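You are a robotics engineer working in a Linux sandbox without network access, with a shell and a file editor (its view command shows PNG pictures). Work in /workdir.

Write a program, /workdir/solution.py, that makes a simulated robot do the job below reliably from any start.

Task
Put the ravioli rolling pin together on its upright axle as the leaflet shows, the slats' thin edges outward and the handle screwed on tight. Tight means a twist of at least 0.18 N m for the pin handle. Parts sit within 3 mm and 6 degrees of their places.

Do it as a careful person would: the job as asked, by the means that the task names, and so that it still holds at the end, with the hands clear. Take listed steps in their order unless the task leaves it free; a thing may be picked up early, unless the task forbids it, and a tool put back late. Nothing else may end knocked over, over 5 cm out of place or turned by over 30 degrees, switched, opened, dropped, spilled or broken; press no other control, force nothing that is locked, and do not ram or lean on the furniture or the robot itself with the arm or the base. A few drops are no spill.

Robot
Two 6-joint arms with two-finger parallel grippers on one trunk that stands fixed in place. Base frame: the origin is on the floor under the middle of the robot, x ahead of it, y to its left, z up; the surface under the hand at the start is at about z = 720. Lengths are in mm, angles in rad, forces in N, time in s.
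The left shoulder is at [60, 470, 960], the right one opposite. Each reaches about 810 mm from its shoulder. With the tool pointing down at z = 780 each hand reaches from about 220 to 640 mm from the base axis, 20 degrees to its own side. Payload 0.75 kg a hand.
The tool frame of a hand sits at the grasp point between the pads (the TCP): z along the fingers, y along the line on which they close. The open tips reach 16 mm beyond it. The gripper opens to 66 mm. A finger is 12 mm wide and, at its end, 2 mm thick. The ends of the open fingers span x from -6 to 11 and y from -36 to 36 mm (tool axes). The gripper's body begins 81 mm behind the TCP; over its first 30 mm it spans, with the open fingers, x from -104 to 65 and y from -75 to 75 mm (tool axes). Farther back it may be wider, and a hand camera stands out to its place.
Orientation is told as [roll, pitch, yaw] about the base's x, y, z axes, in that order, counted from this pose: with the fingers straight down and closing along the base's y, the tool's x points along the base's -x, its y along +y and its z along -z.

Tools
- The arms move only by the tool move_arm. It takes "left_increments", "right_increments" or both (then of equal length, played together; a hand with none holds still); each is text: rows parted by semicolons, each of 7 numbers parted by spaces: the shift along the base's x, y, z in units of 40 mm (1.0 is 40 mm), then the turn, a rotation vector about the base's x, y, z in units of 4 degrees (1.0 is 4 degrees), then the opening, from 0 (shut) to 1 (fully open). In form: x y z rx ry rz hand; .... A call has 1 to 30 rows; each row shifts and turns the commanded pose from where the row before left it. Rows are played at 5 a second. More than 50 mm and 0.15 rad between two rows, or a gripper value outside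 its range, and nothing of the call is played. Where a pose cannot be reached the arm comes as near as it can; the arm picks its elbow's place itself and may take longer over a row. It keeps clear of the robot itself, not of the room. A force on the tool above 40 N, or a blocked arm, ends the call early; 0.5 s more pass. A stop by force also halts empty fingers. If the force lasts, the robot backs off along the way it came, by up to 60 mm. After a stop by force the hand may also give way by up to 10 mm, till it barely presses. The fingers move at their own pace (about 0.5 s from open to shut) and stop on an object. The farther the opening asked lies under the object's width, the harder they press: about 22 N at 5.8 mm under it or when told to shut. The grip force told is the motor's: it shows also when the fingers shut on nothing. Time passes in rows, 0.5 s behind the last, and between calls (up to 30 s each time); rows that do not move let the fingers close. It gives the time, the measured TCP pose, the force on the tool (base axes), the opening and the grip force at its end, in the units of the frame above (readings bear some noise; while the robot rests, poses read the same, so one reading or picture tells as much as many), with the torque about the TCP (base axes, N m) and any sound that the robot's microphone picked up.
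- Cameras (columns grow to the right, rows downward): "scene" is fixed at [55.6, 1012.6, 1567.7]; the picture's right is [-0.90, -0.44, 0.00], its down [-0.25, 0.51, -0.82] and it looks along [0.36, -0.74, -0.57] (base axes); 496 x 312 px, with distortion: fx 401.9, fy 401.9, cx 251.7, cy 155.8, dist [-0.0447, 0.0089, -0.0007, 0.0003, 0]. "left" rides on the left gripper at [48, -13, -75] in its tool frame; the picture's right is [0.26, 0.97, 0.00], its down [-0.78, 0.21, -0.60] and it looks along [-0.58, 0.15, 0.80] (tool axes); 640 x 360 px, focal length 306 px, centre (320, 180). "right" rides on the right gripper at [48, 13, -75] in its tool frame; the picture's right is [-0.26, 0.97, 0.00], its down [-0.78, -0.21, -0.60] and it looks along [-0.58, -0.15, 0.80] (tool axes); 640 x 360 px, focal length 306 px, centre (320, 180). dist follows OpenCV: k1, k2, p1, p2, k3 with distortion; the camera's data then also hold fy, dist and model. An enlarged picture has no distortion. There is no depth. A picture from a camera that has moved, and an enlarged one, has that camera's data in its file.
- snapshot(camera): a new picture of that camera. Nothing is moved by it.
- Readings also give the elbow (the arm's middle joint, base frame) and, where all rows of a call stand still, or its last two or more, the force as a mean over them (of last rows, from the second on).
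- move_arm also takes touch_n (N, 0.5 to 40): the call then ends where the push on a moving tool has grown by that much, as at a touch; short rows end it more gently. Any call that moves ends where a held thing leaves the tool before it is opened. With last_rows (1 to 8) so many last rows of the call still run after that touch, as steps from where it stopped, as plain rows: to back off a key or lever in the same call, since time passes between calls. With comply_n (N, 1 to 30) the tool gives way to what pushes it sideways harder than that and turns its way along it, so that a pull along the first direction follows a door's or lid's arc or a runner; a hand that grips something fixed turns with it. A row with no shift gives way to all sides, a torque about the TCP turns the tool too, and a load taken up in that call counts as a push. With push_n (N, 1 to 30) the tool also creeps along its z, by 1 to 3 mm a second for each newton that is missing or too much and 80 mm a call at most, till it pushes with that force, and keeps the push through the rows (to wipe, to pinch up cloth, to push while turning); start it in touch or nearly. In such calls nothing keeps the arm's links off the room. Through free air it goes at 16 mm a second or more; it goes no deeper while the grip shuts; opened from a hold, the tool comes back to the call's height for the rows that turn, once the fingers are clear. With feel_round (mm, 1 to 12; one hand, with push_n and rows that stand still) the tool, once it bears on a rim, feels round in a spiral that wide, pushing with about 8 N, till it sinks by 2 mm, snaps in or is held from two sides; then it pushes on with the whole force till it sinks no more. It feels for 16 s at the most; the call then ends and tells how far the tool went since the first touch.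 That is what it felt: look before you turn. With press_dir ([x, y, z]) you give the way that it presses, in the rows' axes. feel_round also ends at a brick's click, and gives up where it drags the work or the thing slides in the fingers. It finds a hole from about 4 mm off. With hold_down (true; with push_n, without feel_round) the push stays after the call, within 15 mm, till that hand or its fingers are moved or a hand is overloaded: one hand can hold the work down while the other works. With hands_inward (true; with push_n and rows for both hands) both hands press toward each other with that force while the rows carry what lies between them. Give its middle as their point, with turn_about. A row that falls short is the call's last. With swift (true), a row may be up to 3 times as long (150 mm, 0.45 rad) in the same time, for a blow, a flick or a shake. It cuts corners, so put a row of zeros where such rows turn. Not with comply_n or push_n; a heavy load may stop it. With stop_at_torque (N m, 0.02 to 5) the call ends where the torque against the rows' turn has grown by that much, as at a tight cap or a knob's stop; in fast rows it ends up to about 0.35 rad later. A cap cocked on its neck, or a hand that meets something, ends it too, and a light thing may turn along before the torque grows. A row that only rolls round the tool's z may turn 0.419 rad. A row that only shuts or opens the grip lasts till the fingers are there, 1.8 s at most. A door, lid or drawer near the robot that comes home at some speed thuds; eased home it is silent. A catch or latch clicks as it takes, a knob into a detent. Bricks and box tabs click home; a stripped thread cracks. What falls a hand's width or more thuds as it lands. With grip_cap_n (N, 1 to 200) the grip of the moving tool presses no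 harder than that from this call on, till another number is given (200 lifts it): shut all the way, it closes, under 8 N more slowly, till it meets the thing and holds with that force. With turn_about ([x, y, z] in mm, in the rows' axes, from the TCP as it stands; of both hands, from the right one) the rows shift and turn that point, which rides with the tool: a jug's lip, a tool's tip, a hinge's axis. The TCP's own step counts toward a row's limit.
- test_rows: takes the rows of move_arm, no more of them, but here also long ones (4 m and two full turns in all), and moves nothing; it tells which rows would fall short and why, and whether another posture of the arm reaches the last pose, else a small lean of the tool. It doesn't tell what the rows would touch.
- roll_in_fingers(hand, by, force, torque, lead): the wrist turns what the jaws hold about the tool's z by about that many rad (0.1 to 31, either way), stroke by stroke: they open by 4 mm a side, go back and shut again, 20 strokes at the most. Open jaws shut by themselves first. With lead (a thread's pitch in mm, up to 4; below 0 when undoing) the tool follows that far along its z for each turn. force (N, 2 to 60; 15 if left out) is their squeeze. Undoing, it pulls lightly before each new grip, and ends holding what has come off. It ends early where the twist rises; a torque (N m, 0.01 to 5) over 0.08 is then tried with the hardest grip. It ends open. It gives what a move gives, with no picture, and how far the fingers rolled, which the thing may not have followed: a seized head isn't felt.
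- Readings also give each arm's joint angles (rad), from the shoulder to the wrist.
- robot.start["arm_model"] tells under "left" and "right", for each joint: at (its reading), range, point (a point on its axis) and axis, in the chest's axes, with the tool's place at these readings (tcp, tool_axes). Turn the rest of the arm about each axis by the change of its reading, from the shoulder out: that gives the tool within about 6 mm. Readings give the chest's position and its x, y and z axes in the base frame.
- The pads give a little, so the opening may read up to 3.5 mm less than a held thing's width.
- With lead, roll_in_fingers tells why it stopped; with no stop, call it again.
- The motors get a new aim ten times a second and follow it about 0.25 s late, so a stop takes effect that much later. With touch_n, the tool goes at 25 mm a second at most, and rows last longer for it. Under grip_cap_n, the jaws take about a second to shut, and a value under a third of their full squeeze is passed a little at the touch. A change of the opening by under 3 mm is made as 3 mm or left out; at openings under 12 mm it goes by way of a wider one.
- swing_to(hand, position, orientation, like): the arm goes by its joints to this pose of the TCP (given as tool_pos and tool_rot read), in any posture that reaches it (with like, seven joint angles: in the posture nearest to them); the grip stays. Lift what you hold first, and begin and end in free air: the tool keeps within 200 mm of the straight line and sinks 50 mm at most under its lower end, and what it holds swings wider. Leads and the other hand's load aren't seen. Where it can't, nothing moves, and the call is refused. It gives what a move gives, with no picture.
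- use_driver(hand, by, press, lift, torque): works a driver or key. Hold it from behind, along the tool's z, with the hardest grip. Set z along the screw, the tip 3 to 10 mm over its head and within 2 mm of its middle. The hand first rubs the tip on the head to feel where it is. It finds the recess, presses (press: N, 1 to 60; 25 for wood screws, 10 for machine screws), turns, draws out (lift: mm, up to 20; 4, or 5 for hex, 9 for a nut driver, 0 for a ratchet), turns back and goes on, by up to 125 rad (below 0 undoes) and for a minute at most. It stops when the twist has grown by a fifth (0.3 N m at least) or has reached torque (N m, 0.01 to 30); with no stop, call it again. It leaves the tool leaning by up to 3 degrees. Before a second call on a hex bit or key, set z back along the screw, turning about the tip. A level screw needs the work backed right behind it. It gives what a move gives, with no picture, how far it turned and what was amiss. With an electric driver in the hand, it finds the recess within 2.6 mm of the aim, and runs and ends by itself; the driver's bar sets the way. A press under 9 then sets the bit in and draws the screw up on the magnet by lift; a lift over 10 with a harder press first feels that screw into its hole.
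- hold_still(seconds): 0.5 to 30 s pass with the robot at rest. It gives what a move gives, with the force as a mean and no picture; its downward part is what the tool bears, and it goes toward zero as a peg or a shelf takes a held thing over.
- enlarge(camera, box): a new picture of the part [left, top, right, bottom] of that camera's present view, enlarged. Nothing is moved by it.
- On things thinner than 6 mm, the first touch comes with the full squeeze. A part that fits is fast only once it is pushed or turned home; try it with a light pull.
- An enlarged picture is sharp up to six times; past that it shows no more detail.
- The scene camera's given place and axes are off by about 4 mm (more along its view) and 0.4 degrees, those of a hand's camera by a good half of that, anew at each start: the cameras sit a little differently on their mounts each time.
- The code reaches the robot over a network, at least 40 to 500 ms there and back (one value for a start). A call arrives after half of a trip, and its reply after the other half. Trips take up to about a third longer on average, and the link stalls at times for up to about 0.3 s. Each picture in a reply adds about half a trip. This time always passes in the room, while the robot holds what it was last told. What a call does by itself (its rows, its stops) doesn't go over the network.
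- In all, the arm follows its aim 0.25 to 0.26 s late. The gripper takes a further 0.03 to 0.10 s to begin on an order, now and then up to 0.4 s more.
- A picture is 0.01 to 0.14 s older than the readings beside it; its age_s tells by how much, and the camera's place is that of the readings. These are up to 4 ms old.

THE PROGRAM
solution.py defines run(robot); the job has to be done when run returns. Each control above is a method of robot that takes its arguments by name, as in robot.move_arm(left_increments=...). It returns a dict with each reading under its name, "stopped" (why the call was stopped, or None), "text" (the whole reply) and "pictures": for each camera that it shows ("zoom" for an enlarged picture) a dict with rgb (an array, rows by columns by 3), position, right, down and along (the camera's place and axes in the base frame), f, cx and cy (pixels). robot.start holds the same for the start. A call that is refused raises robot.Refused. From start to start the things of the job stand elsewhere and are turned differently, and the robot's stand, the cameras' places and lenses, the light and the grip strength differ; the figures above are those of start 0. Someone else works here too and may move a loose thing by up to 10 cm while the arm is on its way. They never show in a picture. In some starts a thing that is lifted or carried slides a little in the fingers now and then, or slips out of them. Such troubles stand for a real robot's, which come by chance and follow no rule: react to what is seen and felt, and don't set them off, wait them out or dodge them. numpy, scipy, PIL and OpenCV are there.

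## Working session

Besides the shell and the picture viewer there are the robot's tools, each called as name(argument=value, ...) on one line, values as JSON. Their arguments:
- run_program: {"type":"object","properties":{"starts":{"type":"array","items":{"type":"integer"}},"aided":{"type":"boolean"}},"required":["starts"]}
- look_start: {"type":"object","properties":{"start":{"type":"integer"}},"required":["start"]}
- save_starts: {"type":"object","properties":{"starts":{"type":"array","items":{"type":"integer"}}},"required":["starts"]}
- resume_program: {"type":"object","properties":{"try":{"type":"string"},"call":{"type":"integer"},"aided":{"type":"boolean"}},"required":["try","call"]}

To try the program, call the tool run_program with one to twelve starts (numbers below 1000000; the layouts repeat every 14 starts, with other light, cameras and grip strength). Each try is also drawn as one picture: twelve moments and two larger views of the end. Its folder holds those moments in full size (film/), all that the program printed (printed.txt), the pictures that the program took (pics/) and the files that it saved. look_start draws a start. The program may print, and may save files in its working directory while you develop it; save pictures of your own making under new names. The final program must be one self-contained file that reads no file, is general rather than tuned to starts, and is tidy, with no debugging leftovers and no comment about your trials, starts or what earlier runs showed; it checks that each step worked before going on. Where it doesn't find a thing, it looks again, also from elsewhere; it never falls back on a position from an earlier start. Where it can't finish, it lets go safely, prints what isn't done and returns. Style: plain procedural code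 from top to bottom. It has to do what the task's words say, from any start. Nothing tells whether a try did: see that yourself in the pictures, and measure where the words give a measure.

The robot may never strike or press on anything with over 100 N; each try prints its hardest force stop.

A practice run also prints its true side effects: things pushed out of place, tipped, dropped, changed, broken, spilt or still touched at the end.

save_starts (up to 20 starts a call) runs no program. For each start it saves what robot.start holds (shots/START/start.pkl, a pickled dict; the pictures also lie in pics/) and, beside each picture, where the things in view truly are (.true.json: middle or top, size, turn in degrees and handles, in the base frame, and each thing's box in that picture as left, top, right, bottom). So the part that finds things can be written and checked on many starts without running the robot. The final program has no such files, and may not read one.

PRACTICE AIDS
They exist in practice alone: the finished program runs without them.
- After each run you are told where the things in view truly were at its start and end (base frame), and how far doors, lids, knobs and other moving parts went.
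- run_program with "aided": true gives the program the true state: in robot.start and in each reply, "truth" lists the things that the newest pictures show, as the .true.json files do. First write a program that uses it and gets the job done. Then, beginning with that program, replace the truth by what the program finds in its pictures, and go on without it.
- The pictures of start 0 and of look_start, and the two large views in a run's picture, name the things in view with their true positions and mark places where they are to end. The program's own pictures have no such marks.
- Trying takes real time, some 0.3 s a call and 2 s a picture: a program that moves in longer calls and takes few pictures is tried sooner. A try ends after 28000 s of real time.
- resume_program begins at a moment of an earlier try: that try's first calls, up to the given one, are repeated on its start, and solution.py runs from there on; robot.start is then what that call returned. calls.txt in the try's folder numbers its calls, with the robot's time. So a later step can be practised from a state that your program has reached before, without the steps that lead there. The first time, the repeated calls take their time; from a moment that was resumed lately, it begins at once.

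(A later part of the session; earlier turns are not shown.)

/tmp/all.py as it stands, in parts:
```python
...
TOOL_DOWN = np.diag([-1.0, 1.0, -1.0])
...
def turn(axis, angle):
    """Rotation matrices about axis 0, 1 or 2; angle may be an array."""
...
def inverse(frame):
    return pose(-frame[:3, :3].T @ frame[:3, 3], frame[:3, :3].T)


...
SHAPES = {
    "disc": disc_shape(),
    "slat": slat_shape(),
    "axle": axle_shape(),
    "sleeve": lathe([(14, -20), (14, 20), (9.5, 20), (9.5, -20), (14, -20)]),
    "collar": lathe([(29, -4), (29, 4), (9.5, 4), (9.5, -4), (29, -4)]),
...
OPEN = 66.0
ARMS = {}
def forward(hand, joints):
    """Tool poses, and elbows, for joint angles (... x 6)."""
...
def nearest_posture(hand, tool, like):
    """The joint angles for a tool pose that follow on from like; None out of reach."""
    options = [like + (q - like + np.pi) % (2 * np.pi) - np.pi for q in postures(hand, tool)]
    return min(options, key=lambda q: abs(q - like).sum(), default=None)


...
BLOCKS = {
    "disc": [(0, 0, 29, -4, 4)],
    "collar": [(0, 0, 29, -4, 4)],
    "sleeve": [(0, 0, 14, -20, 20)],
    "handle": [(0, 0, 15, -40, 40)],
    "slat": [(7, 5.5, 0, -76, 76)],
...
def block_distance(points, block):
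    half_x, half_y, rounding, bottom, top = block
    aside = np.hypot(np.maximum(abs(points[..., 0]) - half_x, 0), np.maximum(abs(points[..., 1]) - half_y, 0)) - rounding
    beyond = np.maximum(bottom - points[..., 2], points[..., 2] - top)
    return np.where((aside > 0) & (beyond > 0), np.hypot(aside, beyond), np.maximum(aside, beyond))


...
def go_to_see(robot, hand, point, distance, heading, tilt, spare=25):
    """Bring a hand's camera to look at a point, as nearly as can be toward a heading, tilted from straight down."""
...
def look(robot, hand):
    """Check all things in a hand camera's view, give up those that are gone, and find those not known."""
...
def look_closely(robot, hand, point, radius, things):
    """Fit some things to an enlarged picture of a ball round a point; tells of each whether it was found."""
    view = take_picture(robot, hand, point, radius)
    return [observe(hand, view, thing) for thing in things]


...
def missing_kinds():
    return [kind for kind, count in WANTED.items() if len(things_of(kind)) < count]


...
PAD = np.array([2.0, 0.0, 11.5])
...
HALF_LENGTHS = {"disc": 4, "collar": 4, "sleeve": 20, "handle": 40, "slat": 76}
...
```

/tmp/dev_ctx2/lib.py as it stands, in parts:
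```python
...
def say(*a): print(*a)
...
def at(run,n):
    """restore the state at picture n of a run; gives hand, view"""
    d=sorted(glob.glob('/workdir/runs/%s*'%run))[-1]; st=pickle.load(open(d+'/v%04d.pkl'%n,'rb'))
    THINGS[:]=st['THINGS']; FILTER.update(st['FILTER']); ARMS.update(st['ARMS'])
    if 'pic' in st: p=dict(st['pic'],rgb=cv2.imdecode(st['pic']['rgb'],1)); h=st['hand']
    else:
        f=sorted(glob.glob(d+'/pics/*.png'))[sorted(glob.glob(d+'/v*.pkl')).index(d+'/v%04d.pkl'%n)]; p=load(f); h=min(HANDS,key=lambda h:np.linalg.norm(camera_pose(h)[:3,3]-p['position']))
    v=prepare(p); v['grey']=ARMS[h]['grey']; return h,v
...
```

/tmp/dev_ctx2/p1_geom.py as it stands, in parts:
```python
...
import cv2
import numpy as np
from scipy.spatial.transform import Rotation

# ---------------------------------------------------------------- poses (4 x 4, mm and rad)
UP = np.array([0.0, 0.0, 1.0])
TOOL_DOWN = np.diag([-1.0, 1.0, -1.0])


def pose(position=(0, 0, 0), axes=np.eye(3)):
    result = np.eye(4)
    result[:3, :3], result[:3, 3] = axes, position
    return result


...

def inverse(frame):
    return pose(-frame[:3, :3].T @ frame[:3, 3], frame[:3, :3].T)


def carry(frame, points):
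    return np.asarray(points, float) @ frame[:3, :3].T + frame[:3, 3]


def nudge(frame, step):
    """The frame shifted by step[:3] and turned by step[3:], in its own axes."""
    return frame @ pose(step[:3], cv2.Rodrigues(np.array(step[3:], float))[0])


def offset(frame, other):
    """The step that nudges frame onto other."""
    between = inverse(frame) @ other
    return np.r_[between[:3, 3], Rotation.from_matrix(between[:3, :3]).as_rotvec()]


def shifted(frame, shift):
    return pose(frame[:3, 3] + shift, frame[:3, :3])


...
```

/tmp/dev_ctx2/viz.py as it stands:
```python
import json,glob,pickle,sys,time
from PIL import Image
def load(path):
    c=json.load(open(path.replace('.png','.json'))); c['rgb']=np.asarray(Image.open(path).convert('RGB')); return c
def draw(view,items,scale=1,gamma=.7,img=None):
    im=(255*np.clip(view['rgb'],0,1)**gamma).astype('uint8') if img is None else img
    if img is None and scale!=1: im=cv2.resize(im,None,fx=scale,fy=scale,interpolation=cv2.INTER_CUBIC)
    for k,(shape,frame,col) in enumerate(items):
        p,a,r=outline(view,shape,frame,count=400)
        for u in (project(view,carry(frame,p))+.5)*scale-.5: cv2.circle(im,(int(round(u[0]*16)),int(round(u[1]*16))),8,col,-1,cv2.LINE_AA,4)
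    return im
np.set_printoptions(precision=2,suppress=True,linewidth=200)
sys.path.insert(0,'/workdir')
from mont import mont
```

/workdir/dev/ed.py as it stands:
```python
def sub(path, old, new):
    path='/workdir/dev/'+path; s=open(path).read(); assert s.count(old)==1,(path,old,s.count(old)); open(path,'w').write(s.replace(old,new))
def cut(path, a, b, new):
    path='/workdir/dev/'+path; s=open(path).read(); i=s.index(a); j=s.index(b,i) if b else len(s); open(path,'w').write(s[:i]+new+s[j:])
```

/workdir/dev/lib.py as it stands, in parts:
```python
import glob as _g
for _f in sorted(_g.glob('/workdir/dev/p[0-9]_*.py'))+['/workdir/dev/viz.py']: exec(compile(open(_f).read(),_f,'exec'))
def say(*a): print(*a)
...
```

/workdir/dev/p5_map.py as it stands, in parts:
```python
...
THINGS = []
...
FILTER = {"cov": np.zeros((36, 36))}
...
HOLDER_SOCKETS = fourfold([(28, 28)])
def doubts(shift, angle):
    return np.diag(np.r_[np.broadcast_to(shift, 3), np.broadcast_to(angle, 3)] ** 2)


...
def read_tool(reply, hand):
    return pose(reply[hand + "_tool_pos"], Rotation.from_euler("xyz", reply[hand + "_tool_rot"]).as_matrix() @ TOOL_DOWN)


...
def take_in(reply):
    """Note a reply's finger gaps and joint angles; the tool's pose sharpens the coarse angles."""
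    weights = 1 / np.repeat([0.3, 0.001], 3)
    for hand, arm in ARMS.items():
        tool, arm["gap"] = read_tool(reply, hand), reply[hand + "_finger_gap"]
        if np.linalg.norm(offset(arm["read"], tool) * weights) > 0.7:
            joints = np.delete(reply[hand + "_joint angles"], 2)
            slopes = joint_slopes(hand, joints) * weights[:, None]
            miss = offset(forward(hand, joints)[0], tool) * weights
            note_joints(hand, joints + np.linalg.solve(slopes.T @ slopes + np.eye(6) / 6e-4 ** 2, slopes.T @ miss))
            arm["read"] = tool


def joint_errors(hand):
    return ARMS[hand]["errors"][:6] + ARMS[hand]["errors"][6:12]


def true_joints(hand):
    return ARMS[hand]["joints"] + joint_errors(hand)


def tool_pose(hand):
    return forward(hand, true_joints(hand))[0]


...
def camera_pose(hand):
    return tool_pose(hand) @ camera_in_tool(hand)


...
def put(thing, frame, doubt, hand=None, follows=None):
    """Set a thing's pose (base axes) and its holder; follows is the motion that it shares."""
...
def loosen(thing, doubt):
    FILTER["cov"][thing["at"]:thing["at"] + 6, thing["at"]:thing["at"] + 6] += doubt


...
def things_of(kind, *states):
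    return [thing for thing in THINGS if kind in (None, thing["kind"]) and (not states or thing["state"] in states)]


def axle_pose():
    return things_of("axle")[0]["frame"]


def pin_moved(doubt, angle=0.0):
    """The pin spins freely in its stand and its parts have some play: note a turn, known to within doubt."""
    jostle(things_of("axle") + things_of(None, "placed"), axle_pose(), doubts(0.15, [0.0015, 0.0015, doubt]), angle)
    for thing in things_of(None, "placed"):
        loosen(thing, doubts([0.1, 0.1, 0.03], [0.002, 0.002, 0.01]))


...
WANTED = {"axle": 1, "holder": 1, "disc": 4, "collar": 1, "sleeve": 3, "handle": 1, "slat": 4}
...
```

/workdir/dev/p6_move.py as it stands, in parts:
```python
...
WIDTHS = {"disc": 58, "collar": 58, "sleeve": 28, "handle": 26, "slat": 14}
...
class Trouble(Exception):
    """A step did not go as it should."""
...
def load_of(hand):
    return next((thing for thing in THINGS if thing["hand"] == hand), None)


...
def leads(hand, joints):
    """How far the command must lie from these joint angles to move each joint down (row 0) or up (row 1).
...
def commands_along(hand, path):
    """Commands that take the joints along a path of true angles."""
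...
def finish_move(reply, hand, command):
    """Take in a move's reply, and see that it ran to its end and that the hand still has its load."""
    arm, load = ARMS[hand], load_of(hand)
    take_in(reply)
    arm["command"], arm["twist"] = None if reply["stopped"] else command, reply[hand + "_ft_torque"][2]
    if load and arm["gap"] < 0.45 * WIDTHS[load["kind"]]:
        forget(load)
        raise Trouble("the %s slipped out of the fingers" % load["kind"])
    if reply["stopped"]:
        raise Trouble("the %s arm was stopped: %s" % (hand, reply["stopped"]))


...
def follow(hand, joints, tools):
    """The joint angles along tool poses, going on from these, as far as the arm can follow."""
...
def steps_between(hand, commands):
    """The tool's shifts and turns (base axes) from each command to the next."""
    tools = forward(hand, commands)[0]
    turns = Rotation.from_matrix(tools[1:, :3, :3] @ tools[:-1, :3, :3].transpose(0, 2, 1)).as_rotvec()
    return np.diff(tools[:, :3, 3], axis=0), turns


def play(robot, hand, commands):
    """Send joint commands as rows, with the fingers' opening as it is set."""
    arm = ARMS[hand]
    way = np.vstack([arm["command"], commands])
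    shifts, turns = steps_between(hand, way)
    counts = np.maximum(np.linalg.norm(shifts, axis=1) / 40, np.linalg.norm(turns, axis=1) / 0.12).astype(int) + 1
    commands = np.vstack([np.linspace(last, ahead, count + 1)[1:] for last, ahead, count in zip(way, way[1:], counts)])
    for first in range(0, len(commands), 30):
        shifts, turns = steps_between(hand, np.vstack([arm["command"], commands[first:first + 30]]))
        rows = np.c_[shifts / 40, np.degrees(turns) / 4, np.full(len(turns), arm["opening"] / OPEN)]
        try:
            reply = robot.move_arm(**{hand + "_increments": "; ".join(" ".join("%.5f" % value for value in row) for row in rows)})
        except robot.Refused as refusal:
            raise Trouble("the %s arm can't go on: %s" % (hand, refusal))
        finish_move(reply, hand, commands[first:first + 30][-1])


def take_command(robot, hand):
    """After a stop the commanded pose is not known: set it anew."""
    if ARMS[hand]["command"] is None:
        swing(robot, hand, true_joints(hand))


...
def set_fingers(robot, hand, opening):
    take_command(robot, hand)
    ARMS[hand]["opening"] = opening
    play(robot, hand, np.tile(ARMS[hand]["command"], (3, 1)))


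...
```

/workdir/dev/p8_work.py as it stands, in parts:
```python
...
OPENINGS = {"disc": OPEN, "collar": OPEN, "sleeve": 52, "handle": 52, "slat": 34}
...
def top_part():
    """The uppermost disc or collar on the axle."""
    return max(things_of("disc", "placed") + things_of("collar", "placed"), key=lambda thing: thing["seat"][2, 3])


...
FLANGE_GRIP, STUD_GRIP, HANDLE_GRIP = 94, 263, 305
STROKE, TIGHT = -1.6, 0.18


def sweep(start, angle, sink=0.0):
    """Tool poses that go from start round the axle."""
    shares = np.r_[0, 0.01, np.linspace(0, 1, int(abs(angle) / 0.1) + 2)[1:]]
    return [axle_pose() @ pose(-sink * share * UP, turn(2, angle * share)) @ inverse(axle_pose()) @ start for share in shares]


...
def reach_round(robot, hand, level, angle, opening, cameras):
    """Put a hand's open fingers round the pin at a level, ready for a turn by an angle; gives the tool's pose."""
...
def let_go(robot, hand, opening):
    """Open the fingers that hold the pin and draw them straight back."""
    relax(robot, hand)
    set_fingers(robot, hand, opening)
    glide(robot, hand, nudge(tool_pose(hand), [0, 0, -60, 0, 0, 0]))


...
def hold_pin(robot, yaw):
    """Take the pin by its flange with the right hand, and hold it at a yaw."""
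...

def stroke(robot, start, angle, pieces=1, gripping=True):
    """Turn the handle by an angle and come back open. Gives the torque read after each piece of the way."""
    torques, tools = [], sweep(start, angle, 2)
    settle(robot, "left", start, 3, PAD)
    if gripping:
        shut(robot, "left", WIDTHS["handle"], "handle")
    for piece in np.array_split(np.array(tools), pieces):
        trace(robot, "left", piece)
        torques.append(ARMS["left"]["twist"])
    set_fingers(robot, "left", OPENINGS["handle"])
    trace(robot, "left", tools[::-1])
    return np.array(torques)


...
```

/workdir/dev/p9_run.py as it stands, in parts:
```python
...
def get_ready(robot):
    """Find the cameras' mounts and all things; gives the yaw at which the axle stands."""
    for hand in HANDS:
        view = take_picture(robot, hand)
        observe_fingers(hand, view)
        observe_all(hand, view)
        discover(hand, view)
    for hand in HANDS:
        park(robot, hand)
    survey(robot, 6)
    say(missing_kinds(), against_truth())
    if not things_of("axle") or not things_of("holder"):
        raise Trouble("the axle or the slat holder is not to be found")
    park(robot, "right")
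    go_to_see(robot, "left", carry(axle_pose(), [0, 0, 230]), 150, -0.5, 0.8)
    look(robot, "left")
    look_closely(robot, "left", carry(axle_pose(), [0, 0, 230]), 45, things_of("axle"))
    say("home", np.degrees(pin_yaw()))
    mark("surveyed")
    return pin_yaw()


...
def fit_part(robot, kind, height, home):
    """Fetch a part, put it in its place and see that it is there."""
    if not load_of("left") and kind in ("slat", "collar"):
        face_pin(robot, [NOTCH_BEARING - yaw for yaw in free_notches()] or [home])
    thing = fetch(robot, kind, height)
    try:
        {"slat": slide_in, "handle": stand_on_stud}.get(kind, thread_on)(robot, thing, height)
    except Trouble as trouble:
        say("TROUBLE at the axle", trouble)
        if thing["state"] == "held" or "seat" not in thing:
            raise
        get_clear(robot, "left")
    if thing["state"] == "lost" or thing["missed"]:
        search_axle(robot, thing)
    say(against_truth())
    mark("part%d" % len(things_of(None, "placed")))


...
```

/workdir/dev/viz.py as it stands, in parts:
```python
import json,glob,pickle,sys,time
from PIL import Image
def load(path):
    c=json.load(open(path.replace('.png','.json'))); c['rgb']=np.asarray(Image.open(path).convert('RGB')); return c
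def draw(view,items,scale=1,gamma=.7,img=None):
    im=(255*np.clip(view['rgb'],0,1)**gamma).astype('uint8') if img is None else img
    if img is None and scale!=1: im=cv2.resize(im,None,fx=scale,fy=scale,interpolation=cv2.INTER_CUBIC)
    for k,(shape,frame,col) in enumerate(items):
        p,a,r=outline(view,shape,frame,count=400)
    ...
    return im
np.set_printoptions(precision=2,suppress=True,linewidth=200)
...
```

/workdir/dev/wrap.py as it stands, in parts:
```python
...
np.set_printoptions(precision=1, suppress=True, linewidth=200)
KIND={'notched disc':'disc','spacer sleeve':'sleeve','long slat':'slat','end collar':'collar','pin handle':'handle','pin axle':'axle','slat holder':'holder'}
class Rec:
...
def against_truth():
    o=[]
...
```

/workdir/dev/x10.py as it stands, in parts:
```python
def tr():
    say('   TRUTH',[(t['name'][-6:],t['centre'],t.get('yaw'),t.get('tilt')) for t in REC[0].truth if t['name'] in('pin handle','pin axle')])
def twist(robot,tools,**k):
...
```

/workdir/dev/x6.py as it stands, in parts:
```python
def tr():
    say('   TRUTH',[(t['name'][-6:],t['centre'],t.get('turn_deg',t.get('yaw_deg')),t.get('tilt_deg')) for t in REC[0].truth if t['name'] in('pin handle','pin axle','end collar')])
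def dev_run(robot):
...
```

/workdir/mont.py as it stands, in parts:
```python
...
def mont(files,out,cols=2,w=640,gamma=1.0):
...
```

View /workdir/pics/m.png

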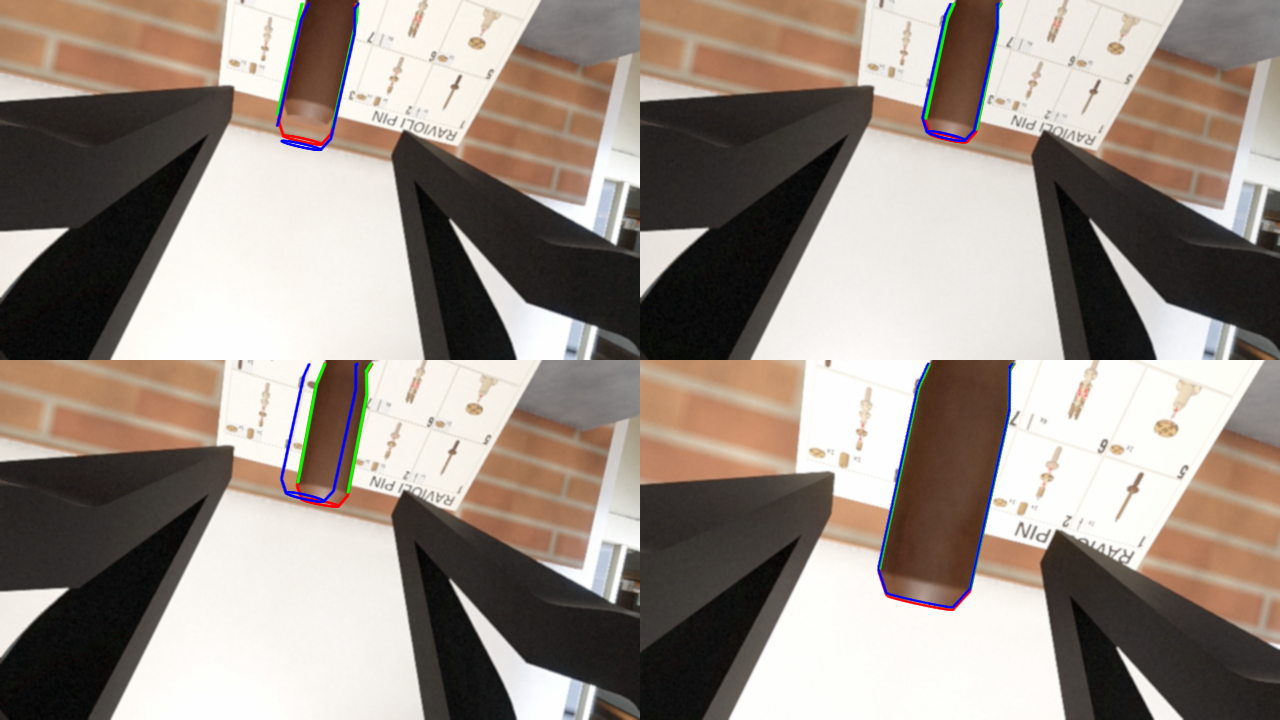

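```bash
cd /workdir && cat > dev/t17.py <<'E'
exec(open('/workdir/dev/lib.py').read())
np.set_printoptions(precision=1,suppress=True,linewidth=200)
for run,ns in (('025',(985,986,992,996,1009,1011)),('021',(985,1002))):
  for n in ns:
    h,v=at(run,n); a=axle_pose()
    print(run,n,h,a[:3,3],np.degrees(a[:3,2][:2]),things_of('handle')[0]['frame'][:3,3],[round(float((inverse(a)@t['frame']-t['seat'])[2,3]),1) for t in things_of(None,'placed')],'L',joint_errors('left')*1e3,'R',joint_errors('right')*1e3, tool_pose('left')[:3,3])
h,v=at('025',992); cam=inverse(camera_pose(h)); i1=draw(v,[(SHAPES[t['kind']],cam@t['frame'],(0,255,0)) for t in things_of('axle')+things_of('disc')],gamma=.5)
h,v=at('025',996); cam=inverse(camera_pose(h)); i2=draw(v,[(SHAPES[t['kind']],cam@t['frame'],(0,255,0)) for t in things_of('axle')+things_of('disc')],gamma=.5)
mont([i1,i2],'pics/m.png',2,800)
E
python3 dev/t17.py
```

```text
025 985 right [534.3  22.3 719.7] [0. 0.] [ 534.3   22.4 1024.4] [1.6, 1.6, 1.4, 1.7, 2.1, 1.6, 2.3, 2.2, 1.6, 1.1, 2.0, 0.7, 10.0] L [ 17.4   3.3  -4.7 -54.4   9.5  14.8] R [ -5.4  -5.5   7.7  27.6 -11.6 -68.1] [ 543.    87.3 1032.9]
025 986 right [534.1  22.2 719.6] [-0.1 -0.1] [ 533.1   21.7 1024.4] [1.6, 1.6, 1.4, 1.7, 1.5, 1.6, 2.3, 2.2, 1.6, 1.1, 2.0, 0.8, 10.1] L [ 18.8   3.8  -4.7 -54.6  10.   15.1] R [ -5.6  -8.1   8.9  23.9  -6.4 -73.2] [ 542.4   86.6 1032.6]
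025 992 right [534.1  22.2 719.6] [-0.1 -0.1] [ 533.1   21.6 1024.5] [1.6, 1.6, 1.4, 1.7, 1.5, 1.6, 2.3, 2.2, 1.6, 1.1, 2.0, 0.8, 10.2] L [ 18.9   3.7  -4.8 -54.6   9.9  15.1] R [ -6.3  -8.1   9.2  24.9  -8.3 -74.5] [ 542.1   87.7 1033.5]
025 996 right [534.1  22.3 719.5] [-0.1 -0.2] [ 533.2   21.3 1024.4] [1.6, 1.6, 1.4, 1.7, 1.4, 1.6, 2.4, 2.2, 1.6, 1.1, 2.0, 0.8, 10.3] L [ 18.9   4.   -4.8 -54.6   9.6  15.2] R [ -9.6  -7.3  15.3  26.5 -11.9 -78.6] [ 542.2   88.4 1034.5]
025 1009 left [534.1  22.3 719.5] [-0.2 -0.4] [ 532.6   19.9 1035.6] [14.6, 14.8, 14.2, 14.6, 20.3, 11.0, 18.9, 20.6, 16.4, 12.3, 15.0, 8.3, 33.2] L [ 18.3   4.   -4.8 -55.8   9.6  15.2] R [ -9.7  -6.4  14.3  27.7 -12.6 -78.6] [ 466.4   17.  1085.7]
025 1011 left [534.1  22.2 719.4] [ 0.3 -0.4] [ 535.3   20.2 1035.5] [14.6, 14.8, 14.2, 14.6, 20.3, 11.0, 18.9, 20.6, 16.4, 12.3, 15.0, 8.3, 33.1] L [ 19.1   1.   -5.6 -58.5  10.   14.1] R [ -9.8  -6.3  14.2  27.7 -12.5 -78.6] [ 498.9   18.9 1065.5]
021 985 right [534.3  22.4 719.7] [ 0. -0.] [ 534.4   22.2 1024. ] [1.6, 1.6, 1.4, 1.7, 2.1, 1.6, 2.3, 2.2, 1.5, 1.1, 2.7, 2.0, 0.7] L [ 16.6   3.5  -4.3 -54.4  10.1  14.8] R [ -6.4  -4.7   6.5  28.3 -11.2 -70.5] [ 541.4   87.6 1031.3]
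021 1002 left [534.5  22.1 719.3] [-0.  0.] [ 534.4   22.3 1023.8] [1.5, 1.5, 1.4, 1.7, 2.0, 1.5, 2.3, 2.2, 1.5, 1.0, 2.8, 2.0, 0.8] L [ 16.9   3.9  -4.3 -55.7  10.1  15. ] R [ -8.2  -4.9   8.6  28.4  -3.7 -79.7] [ 467.3   18.  1077.7]
```

View /workdir/pics/m.png

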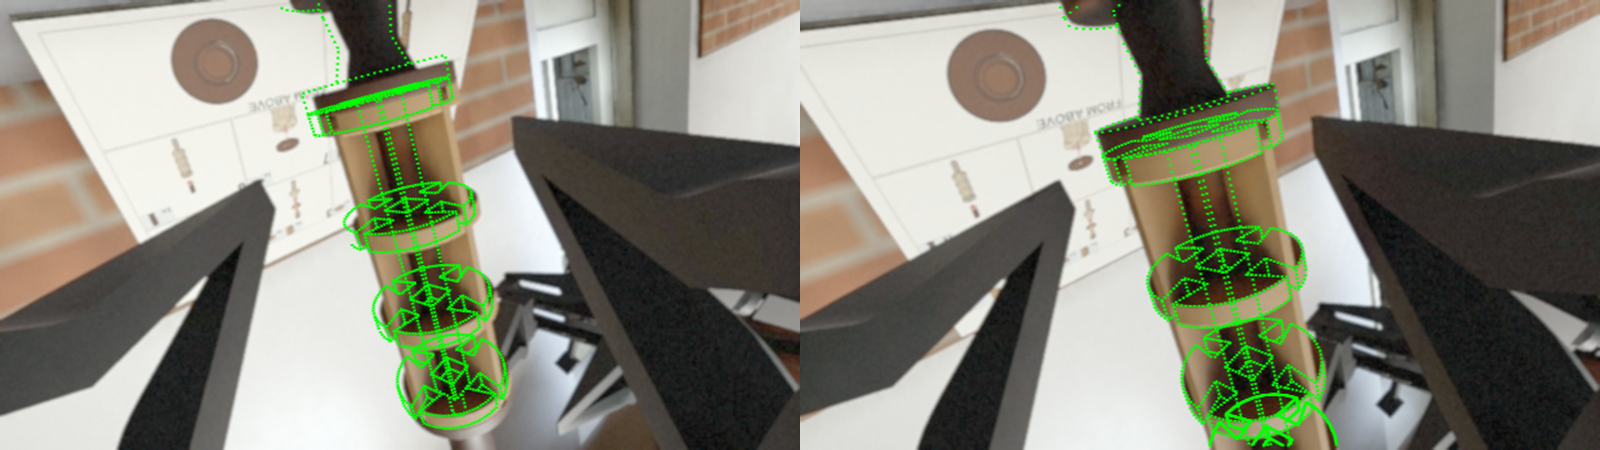

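```bash
cd /workdir && python3 - <<'E'
exec(open('/workdir/dev/ed.py').read())
sub('p1_geom.py','''def inverse(frame):
    return pose(-frame[:3, :3].T @ frame[:3, 3], frame[:3, :3].T)


''','')
sub('p1_geom.py','''TOOL_DOWN = np.diag([-1.0, 1.0, -1.0])
''','''TOOL_DOWN = np.diag([-1.0, 1.0, -1.0])
''')
sub('p1_geom.py','''import numpy as np
''','''import numpy as np
from numpy.linalg import inv as inverse
''')
cut('p6_move.py','def play(robot, hand, commands):','def take_command','''def play(robot, hand, commands, openings=None):
    """Send joint commands as rows, split where they are too long; the fingers' opening stays unless it is given for each."""
    arm = ARMS[hand]
    way = np.vstack([arm["command"], commands])
    shifts, turns = steps_between(hand, way)
    counts = np.maximum(np.linalg.norm(shifts, axis=1) / 40, np.linalg.norm(turns, axis=1) / 0.14).astype(int) + 1
    commands = np.vstack([np.linspace(last, ahead, count + 1)[1:] for last, ahead, count in zip(way, way[1:], counts)])
    openings = np.repeat(np.broadcast_to(arm["opening"] if openings is None else openings, len(counts)), counts)
    for first in range(0, len(commands), 30):
        batch = slice(first, first + 30)
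        shifts, turns = steps_between(hand, np.vstack([arm["command"], commands[batch]]))
        rows = np.c_[shifts / 40, np.degrees(turns) / 4, openings[batch] / OPEN]
        try:
            reply = robot.move_arm(**{hand + "_increments": "; ".join(" ".join("%.5f" % value for value in row) for row in rows)})
        except robot.Refused as refusal:
            raise Trouble("the %s arm can't go on: %s" % (hand, refusal))
        arm["opening"] = openings[batch][-1]
        finish_move(reply, hand, commands[batch][-1])


''')
sub('p6_move.py','''    arm["command"], arm["twist"] = None if reply["stopped"] else command, reply[hand + "_ft_torque"][2]
''','''    arm["command"] = None if reply["stopped"] else command
''')
sub('p6_move.py','''    ARMS[hand]["opening"] = opening
    play(robot, hand, np.tile(ARMS[hand]["command"], (3, 1)))
''','''    play(robot, hand, np.tile(ARMS[hand]["command"], (2, 1)), opening)
''')
sub('p5_map.py','''    """Note a reply's finger gaps and joint angles; the tool's pose sharpens the coarse angles."""''',
'''    """Note a reply's finger gaps, forces and joint angles; the tool's pose sharpens the coarse angles."""''')
sub('p5_map.py','''        tool, arm["gap"] = read_tool(reply, hand), reply[hand + "_finger_gap"]
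''','''        tool = read_tool(reply, hand)
        arm.update(gap=reply[hand + "_finger_gap"], force=reply[hand + "_force"], torque=reply[hand + "_ft_torque"])
''')
sub('p8_work.py','''    shares = np.r_[0, 0.01, np.linspace(0, 1, int(abs(angle) / 0.1) + 2)[1:]]
''','''    shares = np.linspace(0, 1, int(abs(angle) / 0.125) + 2)
''')
sub('p8_work.py','''STROKE, TIGHT = -1.6, 0.18
''','''STROKE, PITCH, TIGHT = 1.6, 1.25, 0.18
''')
cut('p8_work.py','def stroke(robot, start, angle',None,'''def stroke(robot, start, opening):
    """Go back round the handle from start with open fingers, then clockwise with this opening, pressing down lightly.

    Gives the torque about the axle at the end, as the mean of what the two arms read.
    """
    take_command(robot, "left")
    back = sweep(start, STROKE)[1:]
    path = follow("left", true_joints("left"), back + sweep(back[-1], -STROKE, 3)[1:])
    if len(path) < 2 * len(back):
        raise Trouble("the left arm can't get round the handle")
    back, forth = np.split(commands_along("left", path), 2)
    openings = [OPENINGS["handle"]] * (len(back) + 2) + [opening] * (len(forth) + 1)
    play(robot, "left", np.vstack([ARMS["left"]["command"], back, back[-1], back[-1], forth]), openings)
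    left, right = [arm["torque"][2] + np.cross((tool_pose(hand) - axle_pose())[:3, 3] / 1000, arm["force"])[2]
                   for hand, arm in ARMS.items()]
    say("stroke", opening, ARMS["left"]["gap"], float(left), float(right), offset(start, tool_pose("left"))[:3])
    return (left - right) / 2


def handle_lift():
    handle = things_of("handle", "placed")[0]
    return (inverse(top_part()["frame"] @ inverse(top_part()["seat"])) @ handle["frame"] - handle["seat"])[2, 3]


def screw_on(robot, yaw):
    """Hold the pin at a yaw and turn the handle till it is down and the fingers slip on it; gives the twist.

    Strokes with open fingers tell how much of the torque is the arms' own friction.
    """
    handle = things_of("handle", "placed")[0]
    needed, twists = max(0, handle_lift()) / PITCH * 2 * np.pi / STROKE, []
    hold_pin(robot, yaw)
    start = nudge(reach_round(robot, "left", HANDLE_GRIP, STROKE, OPENINGS["handle"], [False]), [0, 0, 4, 0, 0, 0])
    friction = np.mean([stroke(robot, start, OPENINGS["handle"]) for _ in range(2)])
    while len(twists) < 4 or len(twists) < needed + 12 and (len(twists) < needed or np.sort(twists[-4:])[-3:].mean() < TIGHT):
        twists.append(stroke(robot, start, 0) - friction)
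        if not -7 < ARMS["left"]["gap"] - WIDTHS["handle"] < 2.5:
            raise Trouble("the fingers lost the handle")
        if handle_lift() > 0:
            handle["frame"] = shifted(handle["frame"], -PITCH * STROKE / (2 * np.pi) * UP)
    say("twists", needed, (100 * np.array(twists)).round())
    let_go(robot, "left", OPENINGS["handle"])
    let_go(robot, "right", OPEN)
    pin_moved(0.05)
    go_to_see(robot, "right", carry(axle_pose(), [0, 0, 262]), 170, 0.7, 1.2, 35)
    loosen(handle, doubts([0.2, 0.2, 2.5], 0.005))
    look(robot, "right")
    seen = look_closely(robot, "right", carry(axle_pose(), [0, 0, 268]), 40, [top_part(), handle])
    say("handle lift", seen, handle_lift(), against_truth())
    twist = np.sort(twists[-4:])[-3:].mean()
    if not seen[1] or handle_lift() > 2 or twist < TIGHT:
        raise Trouble("the handle does not get down and tight")
    return twist
''')
E
./build.sh dev; grep -n "inverse(" dev/p*.py | wc -l; python3 - <<'E'
exec(open('/workdir/dev/lib.py').read())
d=pickle.load(open('/workdir/runs/021_start0/state_s21.pkl','rb')); THINGS[:]=d['THINGS']; FILTER.update(d['FILTER']); ARMS.update(d['ARMS'])
class R:
    Refused=KeyError
    def move_arm(s,**k): t=list(k.values())[0].split(';'); print(len(t)); print('\n'.join(t)); raise SystemExit
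stroke(R(),sweep(FILTER['start'],-1.6)[-1],0)
E
```

```text
1960 solution.py
35
29
0.00000 0.00000 0.00000 0.00000 0.00000 0.00000 0.78788
 -0.19792 -0.10011 0.27988 -0.07573 -0.03065 1.68511 0.78788
 0.00245 0.00963 -0.02337 -0.01312 0.12855 1.80396 0.78788
 -0.00199 0.00852 -0.02220 -0.01904 0.12332 1.78787 0.78788
 -0.00677 0.00375 -0.01838 -0.03257 0.11833 1.76824 0.78788
 -0.01464 -0.00675 -0.01357 -0.05499 0.12251 1.73669 0.78788
 -0.02808 -0.02242 -0.01589 -0.07309 0.15507 1.69093 0.78788
 0.03975 -0.10663 -0.34907 0.13053 0.37968 1.66565 0.78788
 -0.03801 -0.02479 -0.05191 0.03192 0.20910 1.68809 0.78788
 -0.02607 -0.01468 -0.05373 0.06933 0.18809 1.71754 0.78788
 -0.01635 -0.01067 -0.04652 0.08097 0.15809 1.73243 0.78788
 -0.00989 -0.01076 -0.03811 0.08123 0.13477 1.73443 0.78788
 -0.00488 -0.01244 -0.03051 0.07877 0.11775 1.72878 0.78788
 0.00010 -0.01476 -0.02363 0.07723 0.10348 1.71578 0.78788
 0.00000 0.00000 0.00000 0.00000 0.00000 0.00000 0.78788
 0.00000 0.00000 0.00000 0.00000 0.00000 0.00000 0.00000
 0.06130 0.21892 0.33348 -0.27947 -0.19272 -1.59919 0.00000
 0.00037 0.01553 0.01967 -0.06403 -0.15394 -1.72032 0.00000
 0.00611 0.01230 0.02987 -0.06589 -0.17283 -1.72666 0.00000
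 0.01320 0.01107 0.04072 -0.06486 -0.19783 -1.72453 0.00000
 0.02366 0.01438 0.05017 -0.05196 -0.22925 -1.70841 0.00000
 0.03661 0.02423 0.04999 -0.01207 -0.25062 -1.67660 0.00000
 0.04086 0.03153 0.03233 0.04535 -0.22480 -1.65889 0.00000
 0.11208 -0.04806 -0.30198 0.20699 0.03564 -1.70193 0.00000
 0.01640 0.00939 0.00972 0.01559 -0.10993 -1.74268 0.00000
 0.00775 -0.00068 0.01277 -0.00664 -0.10687 -1.77316 0.00000
 0.00178 -0.00506 0.01453 -0.01917 -0.11260 -1.79249 0.00000
 -0.00432 -0.00575 0.01349 -0.02387 -0.11825 -1.80899 0.00000
 -0.01247 -0.00341 0.00979 -0.02305 -0.12199 -1.82967 0.00000
```

```bash
cd /workdir && cat tab.py; ls shots | head -20; cat dev/viz.py | head -40; python3 - <<'E'
import pickle
d=pickle.load(open('/workdir/shots/0/start.pkl','rb')); print(d.keys())
E
ls shots/0 shots/0/pics
```

```text
import json,pickle,sys
import numpy as np
for s in range(14):
    T={}
    for c in ['scene','left','right']:
        for t in json.load(open(f'shots/{s}/pics/000_{c}.true.json'))['things']:
            T[(t['name'],tuple(t['centre']))]=t
    d=pickle.load(open(f'shots/{s}/start.pkl','rb'))
    print('== start',s,d['left_tool_pos'],d['right_tool_pos'],d['chest position'],d['pictures']['scene']['position'],len(T))
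    for k in sorted(T):
        t=T[k]; print('  ',t['name'],t['centre'],t['size'],t['yaw'],t['tilt'],t['foot_top_z'])
0
1
10
11
12
13
2
3
4
5
6
7
8
9
import json,glob,pickle,sys,time
from PIL import Image
def load(path):
    c=json.load(open(path.replace('.png','.json'))); c['rgb']=np.asarray(Image.open(path).convert('RGB')); return c
def draw(view,items,scale=1,gamma=.7,img=None):
    im=(255*np.clip(view['rgb'],0,1)**gamma).astype('uint8') if img is None else img
    if img is None and scale!=1: im=cv2.resize(im,None,fx=scale,fy=scale,interpolation=cv2.INTER_CUBIC)
    for k,(shape,frame,col) in enumerate(items):
        p,a,r=outline(view,shape,frame,count=400)
        for u in (project(view,carry(frame,p))+.5)*scale-.5: cv2.circle(im,(int(round(u[0]*16)),int(round(u[1]*16))),8,col,-1,cv2.LINE_AA,4)
    return im
np.set_printoptions(precision=2,suppress=True,linewidth=200)
sys.path.insert(0,'/workdir')
from mont import mont
dict_keys(['stopped', 'text', 't', 'left_tool_pos', 'left_tool_rot', 'left_force', 'left_ft_torque', 'left_finger_gap', 'left_grasp_force', 'left_joint angles', 'left_elbow', 'right_tool_pos', 'right_tool_rot', 'right_force', 'right_ft_torque', 'right_finger_gap', 'right_grasp_force', 'right_joint angles', 'right_elbow', 'chest position', 'chest axes', 'pictures', 'arm_model'])
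shots/0:
pics
start.pkl

shots/0/pics:
000_left.json
000_left.png
000_left.true.json
000_right.json
000_right.png
000_right.true.json
000_scene.json
000_scene.png
000_scene.true.json
```

```bash
cd /workdir && cat > dev/fake.py <<'E'
# offline stand-in: perfect perception and a kinematic arm, to check the flow and the planning
import sys,json,pickle,time,traceback,glob as _g
for _f in sorted(_g.glob('/workdir/dev/p[0-9]_*.py')): exec(compile(open(_f).read(),_f,'exec'))
np.set_printoptions(precision=1,suppress=True,linewidth=200)
S=int(sys.argv[1]); VERB=len(sys.argv)>2
KIND={'notched disc':'disc','spacer sleeve':'sleeve','long slat':'slat','end collar':'collar','pin handle':'handle','pin axle':'axle','slat holder':'holder'}
T={}
for c in ['scene','left','right']:
    for t in json.load(open(f'/workdir/shots/{S}/pics/000_{c}.true.json'))['things']: T[(t['name'],tuple(t['centre']))]=t
def say(*a):
    if VERB or a[0] in('TROUBLE','TROUBLE at the axle'): print('[%d %.0f]'%(R.n,R.t),*a)
    if a[0] in('direct','seat'): R.notes.append('%s%.1f'%(a[1][:3] if a[0]=='direct' else '/',a[2] if a[0]=='direct' else a[1])+('d%d'%a[2] if a[0]=='seat' and a[2] else ''))
def mark(n): pass
def against_truth(): return ''
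class Fake:
    class Refused(Exception): pass
    def __init__(s):
        s.start=pickle.load(open(f'/workdir/shots/{S}/start.pkl','rb')); s.last=dict(s.start); s.n=0; s.t=0; s.notes=[]; s.cmd={}; s.pics=0; s.strokes=0
    def go(s,hand,q):
        j=s.j.get(hand,ARMS[hand]['joints']); d,u=leads(hand,q-leads(hand,q).mean(0))-ARMS[hand]['learnt']; s.j[hand]=np.clip(j,q-u,q-d); s.cmd[hand]=q
    j={}
    def reply(s,hand):
        t=forward(hand,s.j[hand])[0]; s.n+=1
        s.last.update({hand+'_tool_pos':t[:3,3],hand+'_tool_rot':Rotation.from_matrix(t[:3,:3]@TOOL_DOWN).as_euler('xyz'),hand+'_joint angles':np.insert(s.j[hand],2,0),'stopped':None})
        return dict(s.last)
    def swing_to(s,hand,position,like,orientation):
        s.go(hand,np.delete(like,2)); s.t+=2; return s.reply(hand)
    def move_arm(s,**k):
        (key,rows),=k.items(); hand=key.split('_')[0]; rows=np.array([r.split() for r in rows.split(';')],float); assert len(rows)<=30
        for r in rows:
            assert np.linalg.norm(r[:3])<1.25 and np.radians(4*np.linalg.norm(r[3:6]))<.15,r
            t=forward(hand,s.cmd[hand])[0]; t=pose(t[:3,3]+40*r[:3],Rotation.from_rotvec(np.radians(4*r[3:6])).as_matrix()@t[:3,:3])
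            s.go(hand,nearest_posture(hand,t,s.cmd[hand]))
        gap=rows[-1,6]*OPEN; p=carry(forward(hand,s.j[hand])[0],PAD)
        if gap==0:
            if load_of(hand): gap=WIDTHS[load_of(hand)['kind']]-1.3
            else:
                q=carry(inverse(axle_pose()),p)
                near=[t for t in things_of(None,'loose','stored')+things_of('handle') if min(block_distance(carry(inverse(t['frame']),p),b) for b in BLOCKS[t['kind']])<1]
                gap=WIDTHS[near[0]['kind']]-1.3 if near else (56.7 if q[2]<110 else 6.6) if np.hypot(*q[:2])<8 else 0
                if near and near[0]['state']=='placed':
                    s.strokes+=1; s.last['left_ft_torque']=[0,0,.6*(s.strokes>24)]
        s.last[hand+'_finger_gap']=gap; s.t+=.2*len(rows)+1
        return s.reply(hand)
def take_picture(robot,hand,point=None,radius=0): robot.pics+=1; robot.t+=.55; return None
def observe(hand,view,thing):
    thing['missed']=0; return True
def observe_fingers(*a): pass
def find_facing(view,slat):
    y=np.radians([t['yaw'] for t in T.values() if t['name']=='long slat'][0]); slat['frame']=pose(slat['frame'][:3,3],turn(2,y)); slat['facing']=True
def discover(hand,view):
    if THINGS: return
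    for t in T.values():
        k=KIND.get(t['name']); c=np.array(t['centre'],float)
        if not k: continue
        if k in('axle','holder'): c[2]=720
        f=pose(c,turn(2,np.radians(t['yaw']))@(turn(1,np.radians(91.5)) if t['tilt']>45 else np.eye(3)))
        put(dict(kind=k,state='fixed' if k in('axle','holder') else 'stored' if k=='slat' else 'loose',facing=k!='slat'),f,doubts(1,.01))
    if missing_kinds(): print('layout lacks',missing_kinds())
    for k in missing_kinds():
        if k=='slat':
            for x,y in HOLDER_SOCKETS:
                f=things_of('holder')[0]['frame']@pose([x,y,84])
                if min(np.linalg.norm(f[:3,3]-o['frame'][:3,3]) for o in things_of('slat'))>9: put(dict(kind=k,state='stored',facing=False),f,doubts(1,.01))
        while len(things_of(k))<WANTED[k]: put(dict(kind=k,state='loose'),pose([300+60*len(things_of(k)),-380,720+HALF_LENGTHS[k]]),doubts(1,.01))
R=Fake(); t0=time.process_time()
if 'HOOK' in globals(): HOOK()
try: run(R)
except Exception: traceback.print_exc()
print('start',S,'calls',R.n,'pics',R.pics,'sim',round(R.t),'cpu',round(time.process_time()-t0),' '.join(R.notes))
E
export OMP_NUM_THREADS=1 OPENBLAS_NUM_THREADS=1; seq 0 13 | xargs -P2 -I{} sh -c 'timeout 280 python3 dev/fake.py {} > /tmp/fake{}.txt 2>&1'; for i in $(seq 0 13); do tail -n 12 /tmp/fake$i.txt | cut -c1-420; done
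```

```text
[464 1036] TROUBLE the fingers did not get hold of the collar
[473 1054] TROUBLE the fingers did not get hold of the collar
[482 1072] TROUBLE the fingers did not get hold of the collar
[491 1090] TROUBLE the fingers did not get hold of the collar
[500 1109] TROUBLE the fingers did not get hold of the collar
[509 1127] TROUBLE the fingers did not get hold of the collar
[518 1145] TROUBLE the fingers did not get hold of the collar
[527 1163] TROUBLE the fingers did not get hold of the collar
[536 1182] TROUBLE the fingers did not get hold of the collar
Not done: collar, handle, tightening the handle, because the fingers did not get hold of the collar.
start 0 calls 538 pics 163 sim 1186 cpu 20 dis4.0 /1.8d70 sle4.7 /2.2 dis0.0 dis4.5 /2.0d13 sle4.8 /2.2 dis0.0 dis4.9 /2.2 sle4.7 /2.2 dis0.0 dis4.1 /2.2 sla4.3 /1.9d35 sla4.4 /1.9d35 sla4.4 /1.9d35 sla4.4 /1.9d35 col3.0 col3.0 col3.0 col3.0 col3.0 col3.0 col3.0 col3.0 col3.0
[128 294] TROUBLE no hand can reach the sleeve
[128 294] TROUBLE no hand can reach the sleeve
[128 294] TROUBLE no hand can reach the sleeve
[128 294] TROUBLE no hand can reach the sleeve
[128 294] TROUBLE no hand can reach the sleeve
[128 294] TROUBLE no hand can reach the sleeve
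[128 294] TROUBLE no hand can reach the sleeve
[128 294] TROUBLE no hand can reach the sleeve
[128 294] TROUBLE no hand can reach the sleeve
Not done: sleeve, disc, slat, slat, slat, slat, collar, handle, tightening the handle, because no hand can reach the sleeve.
start 1 calls 132 pics 50 sim 302 cpu 15 dis4.3 /1.8d70 sle4.7 /2.2 dis4.5 /2.0d13 sle4.8 /2.2 dis4.1 /2.2 sle0.0 sle0.0 sle0.0 sle0.0 sle0.0 sle0.0 sle0.0 sle0.0 sle0.0
layout lacks ['slat']
The pin is together; its handle is tight at 0.21 N m.
start 2 calls 497 pics 145 sim 1239 cpu 20 dis4.3 /1.8d70 sle4.7 /2.2 dis3.9 /2.0d13 sle4.8 /2.2 dis4.6 /2.2 sle4.5 /2.2 dis0.0 dis4.9 /2.2 sla4.3 /1.9d35 sla4.4 /1.9d35 sla4.2 /1.9d35 sla4.4 /1.9d35 col4.7 /2.1 han4.9 /2.2
[297 663] TROUBLE no hand can reach the slat
[297 663] TROUBLE no hand can reach the slat
[297 663] TROUBLE no hand can reach the slat
[297 663] TROUBLE no hand can reach the slat
[297 663] TROUBLE no hand can reach the slat
[297 663] TROUBLE no hand can reach the slat
[297 663] TROUBLE no hand can reach the slat
[297 663] TROUBLE no hand can reach the slat
[297 663] TROUBLE no hand can reach the slat
Not done: slat, slat, slat, collar, handle, tightening the handle, because no hand can reach the slat.
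start 3 calls 301 pics 103 sim 671 cpu 20 dis4.3 /1.8d70 sle4.7 /2.2 dis0.0 dis4.6 /2.0d13 sle4.8 /2.2 dis0.0 dis4.9 /2.2 sle4.9 /2.2 dis0.0 dis4.9 /2.2 sla3.6 /1.9d35 sla0.0 sla0.0 sla0.0 sla0.0 sla0.0 sla0.0 sla0.0 sla0.0 sla0.0
The pin is together; its handle is tight at 0.18 N m.
start 4 calls 548 pics 152 sim 1343 cpu 25 dis4.3 /1.8d70 sle4.7 /2.1 dis4.3 /2.0d13 sle4.8 /2.2 dis0.0 dis4.9 /2.2 sle4.9 /2.2 dis0.0 dis4.9 /2.2 sla4.3 /1.9d35 sla4.4 /1.9d35 sla4.4 /1.9d35 sla4.4 /1.9d35 col4.7 /2.1 han4.8 /2.2
The pin is together; its handle is tight at 0.20 N m.
start 5 calls 524 pics 145 sim 1292 cpu 23 dis4.2 /1.8d70 sle4.7 /2.2 dis4.4 /1.9d13 sle4.8 /2.2 dis4.0 /2.2 sle4.9 /2.2 dis0.0 dis4.9 /2.2 sla4.3 /1.9d35 sla4.4 /1.9d35 sla4.4 /1.9d35 sla4.4 /1.9d35 col4.7 /2.1 han4.0 /2.2
[68 156] TROUBLE the fingers did not get hold of the disc
[77 174] TROUBLE the fingers did not get hold of the disc
[86 192] TROUBLE the fingers did not get hold of the disc
[95 210] TROUBLE the fingers did not get hold of the disc
[104 229] TROUBLE the fingers did not get hold of the disc
[113 247] TROUBLE the fingers did not get hold of the disc
[122 265] TROUBLE the fingers did not get hold of the disc
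[131 283] TROUBLE the fingers did not get hold of the disc
[140 302] TROUBLE the fingers did not get hold of the disc
Not done: disc, sleeve, disc, sleeve, disc, slat, slat, slat, slat, collar, handle, tightening the handle, because the fingers did not get hold of the disc.
start 6 calls 142 pics 53 sim 306 cpu 9 dis4.3 /1.8d70 sle4.7 /2.2 dis3.6 dis3.6 dis3.6 dis3.6 dis3.6 dis3.6 dis3.6 dis3.6 dis3.6
    home = persist(robot, get_ready)
  File "/workdir/dev/p9_run.py", line 69, in persist
    return step(robot, *arguments)
  File "/workdir/dev/p9_run.py", line 16, in get_ready
    discover(hand, view)
    ~~~~~~~~^^^^^^^^^^^^
  File "/workdir/dev/fake.py", line 65, in discover
    while len(things_of(k))<WANTED[k]: put(dict(kind=k,state='loose'),pose([300+60*len(things_of(k)),-380,720+HALF_LENGTHS[k]]),doubts(1,.01))
                                                                                                              ~~~~~~~~~~~~^^^
KeyError: 'holder'
layout lacks ['holder']
start 7 calls 0 pics 1 sim 1 cpu 0 
[25 56] TROUBLE the fingers did not get hold of the disc
[34 74] TROUBLE the fingers did not get hold of the disc
[43 92] TROUBLE the fingers did not get hold of the disc
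[52 111] TROUBLE the fingers did not get hold of the disc
[61 129] TROUBLE the fingers did not get hold of the disc
[70 147] TROUBLE the fingers did not get hold of the disc
[79 165] TROUBLE the fingers did not get hold of the disc
[88 184] TROUBLE the fingers did not get hold of the disc
[97 202] TROUBLE the fingers did not get hold of the disc
Not done: disc, sleeve, disc, sleeve, disc, sleeve, disc, slat, slat, slat, slat, collar, handle, tightening the handle, because the fingers did not get hold of the disc.
start 8 calls 101 pics 37 sim 210 cpu 3 dis2.1 dis2.1 dis2.1 dis2.1 dis2.1 dis2.1 dis2.1 dis2.1 dis2.1
[244 545] TROUBLE no hand can reach the slat
[244 545] TROUBLE no hand can reach the slat
[244 545] TROUBLE no hand can reach the slat
[244 545] TROUBLE no hand can reach the slat
[244 545] TROUBLE no hand can reach the slat
[244 545] TROUBLE no hand can reach the slat
[244 545] TROUBLE no hand can reach the slat
[244 545] TROUBLE no hand can reach the slat
[244 545] TROUBLE no hand can reach the slat
Not done: slat, slat, slat, slat, collar, handle, tightening the handle, because no hand can reach the slat.
start 9 calls 246 pics 92 sim 549 cpu 18 dis4.3 /1.8d70 sle4.7 /2.2 dis0.0 dis4.6 /2.0d13 sle4.8 /2.2 dis0.0 dis4.9 /2.2 sle4.9 /2.2 dis0.0 dis4.9 /2.2 sla0.0 sla0.0 sla0.0 sla0.0 sla0.0 sla0.0 sla0.0 sla0.0 sla0.0
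[433 971] TROUBLE no hand can reach the collar
[433 971] TROUBLE no hand can reach the collar
[433 971] TROUBLE no hand can reach the collar
[433 971] TROUBLE no hand can reach the collar
[433 971] TROUBLE no hand can reach the collar
[433 971] TROUBLE no hand can reach the collar
[433 971] TROUBLE no hand can reach the collar
[433 971] TROUBLE no hand can reach the collar
[433 971] TROUBLE no hand can reach the collar
Not done: collar, handle, tightening the handle, because no hand can reach the collar.
start 10 calls 436 pics 129 sim 977 cpu 23 dis4.3 /1.8d70 sle4.7 /2.2 dis4.5 /2.0d13 sle4.8 /2.2 dis0.0 dis4.9 /2.2 sle4.9 /2.2 dis0.0 dis4.9 /2.2 sla4.3 /1.9d35 sla4.4 /1.9d35 sla4.4 /1.9d35 sla4.4 /1.9d35 col0.0 col0.0 col0.0 col0.0 col0.0 col0.0 col0.0 col0.0 col0.0
The pin is together; its handle is tight at 0.22 N m.
start 11 calls 531 pics 152 sim 1309 cpu 21 dis4.3 /1.8d70 sle4.7 /2.2 dis4.2 /2.0d13 sle4.8 /2.2 dis0.0 dis4.9 /2.2 sle3.1 /1.6 dis0.0 dis4.9 /2.2 sla4.4 /1.9d35 sla4.4 /1.9d35 sla4.4 /1.9d35 sla4.4 /1.9d35 col4.7 /2.1 han4.4 /2.2
[160 361] TROUBLE no hand can reach the sleeve
[160 361] TROUBLE no hand can reach the sleeve
[160 361] TROUBLE no hand can reach the sleeve
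[160 361] TROUBLE no hand can reach the sleeve
[160 361] TROUBLE no hand can reach the sleeve
[160 361] TROUBLE no hand can reach the sleeve
[160 361] TROUBLE no hand can reach the sleeve
[160 361] TROUBLE no hand can reach the sleeve
[160 361] TROUBLE no hand can reach the sleeve
Not done: sleeve, disc, slat, slat, slat, slat, collar, handle, tightening the handle, because no hand can reach the sleeve.
start 12 calls 163 pics 57 sim 367 cpu 11 dis4.3 /1.8d70 sle4.7 /2.2 dis4.0 /2.0d13 sle4.8 /2.2 dis0.0 dis4.9 /2.2 sle0.0 sle0.0 sle0.0 sle0.0 sle0.0 sle0.0 sle0.0 sle0.0 sle0.0
The pin is together; its handle is tight at 0.20 N m.
start 13 calls 539 pics 152 sim 1325 cpu 25 dis4.3 /1.8d70 sle4.7 /2.1 dis4.5 /2.0d13 sle4.8 /2.2 dis0.0 dis4.9 /2.2 sle4.9 /2.2 dis0.0 dis4.9 /2.2 sla4.3 /1.9d35 sla4.4 /1.9d35 sla4.4 /1.9d35 sla4.4 /1.9d35 col4.7 /2.1 han4.0 /1.6
```

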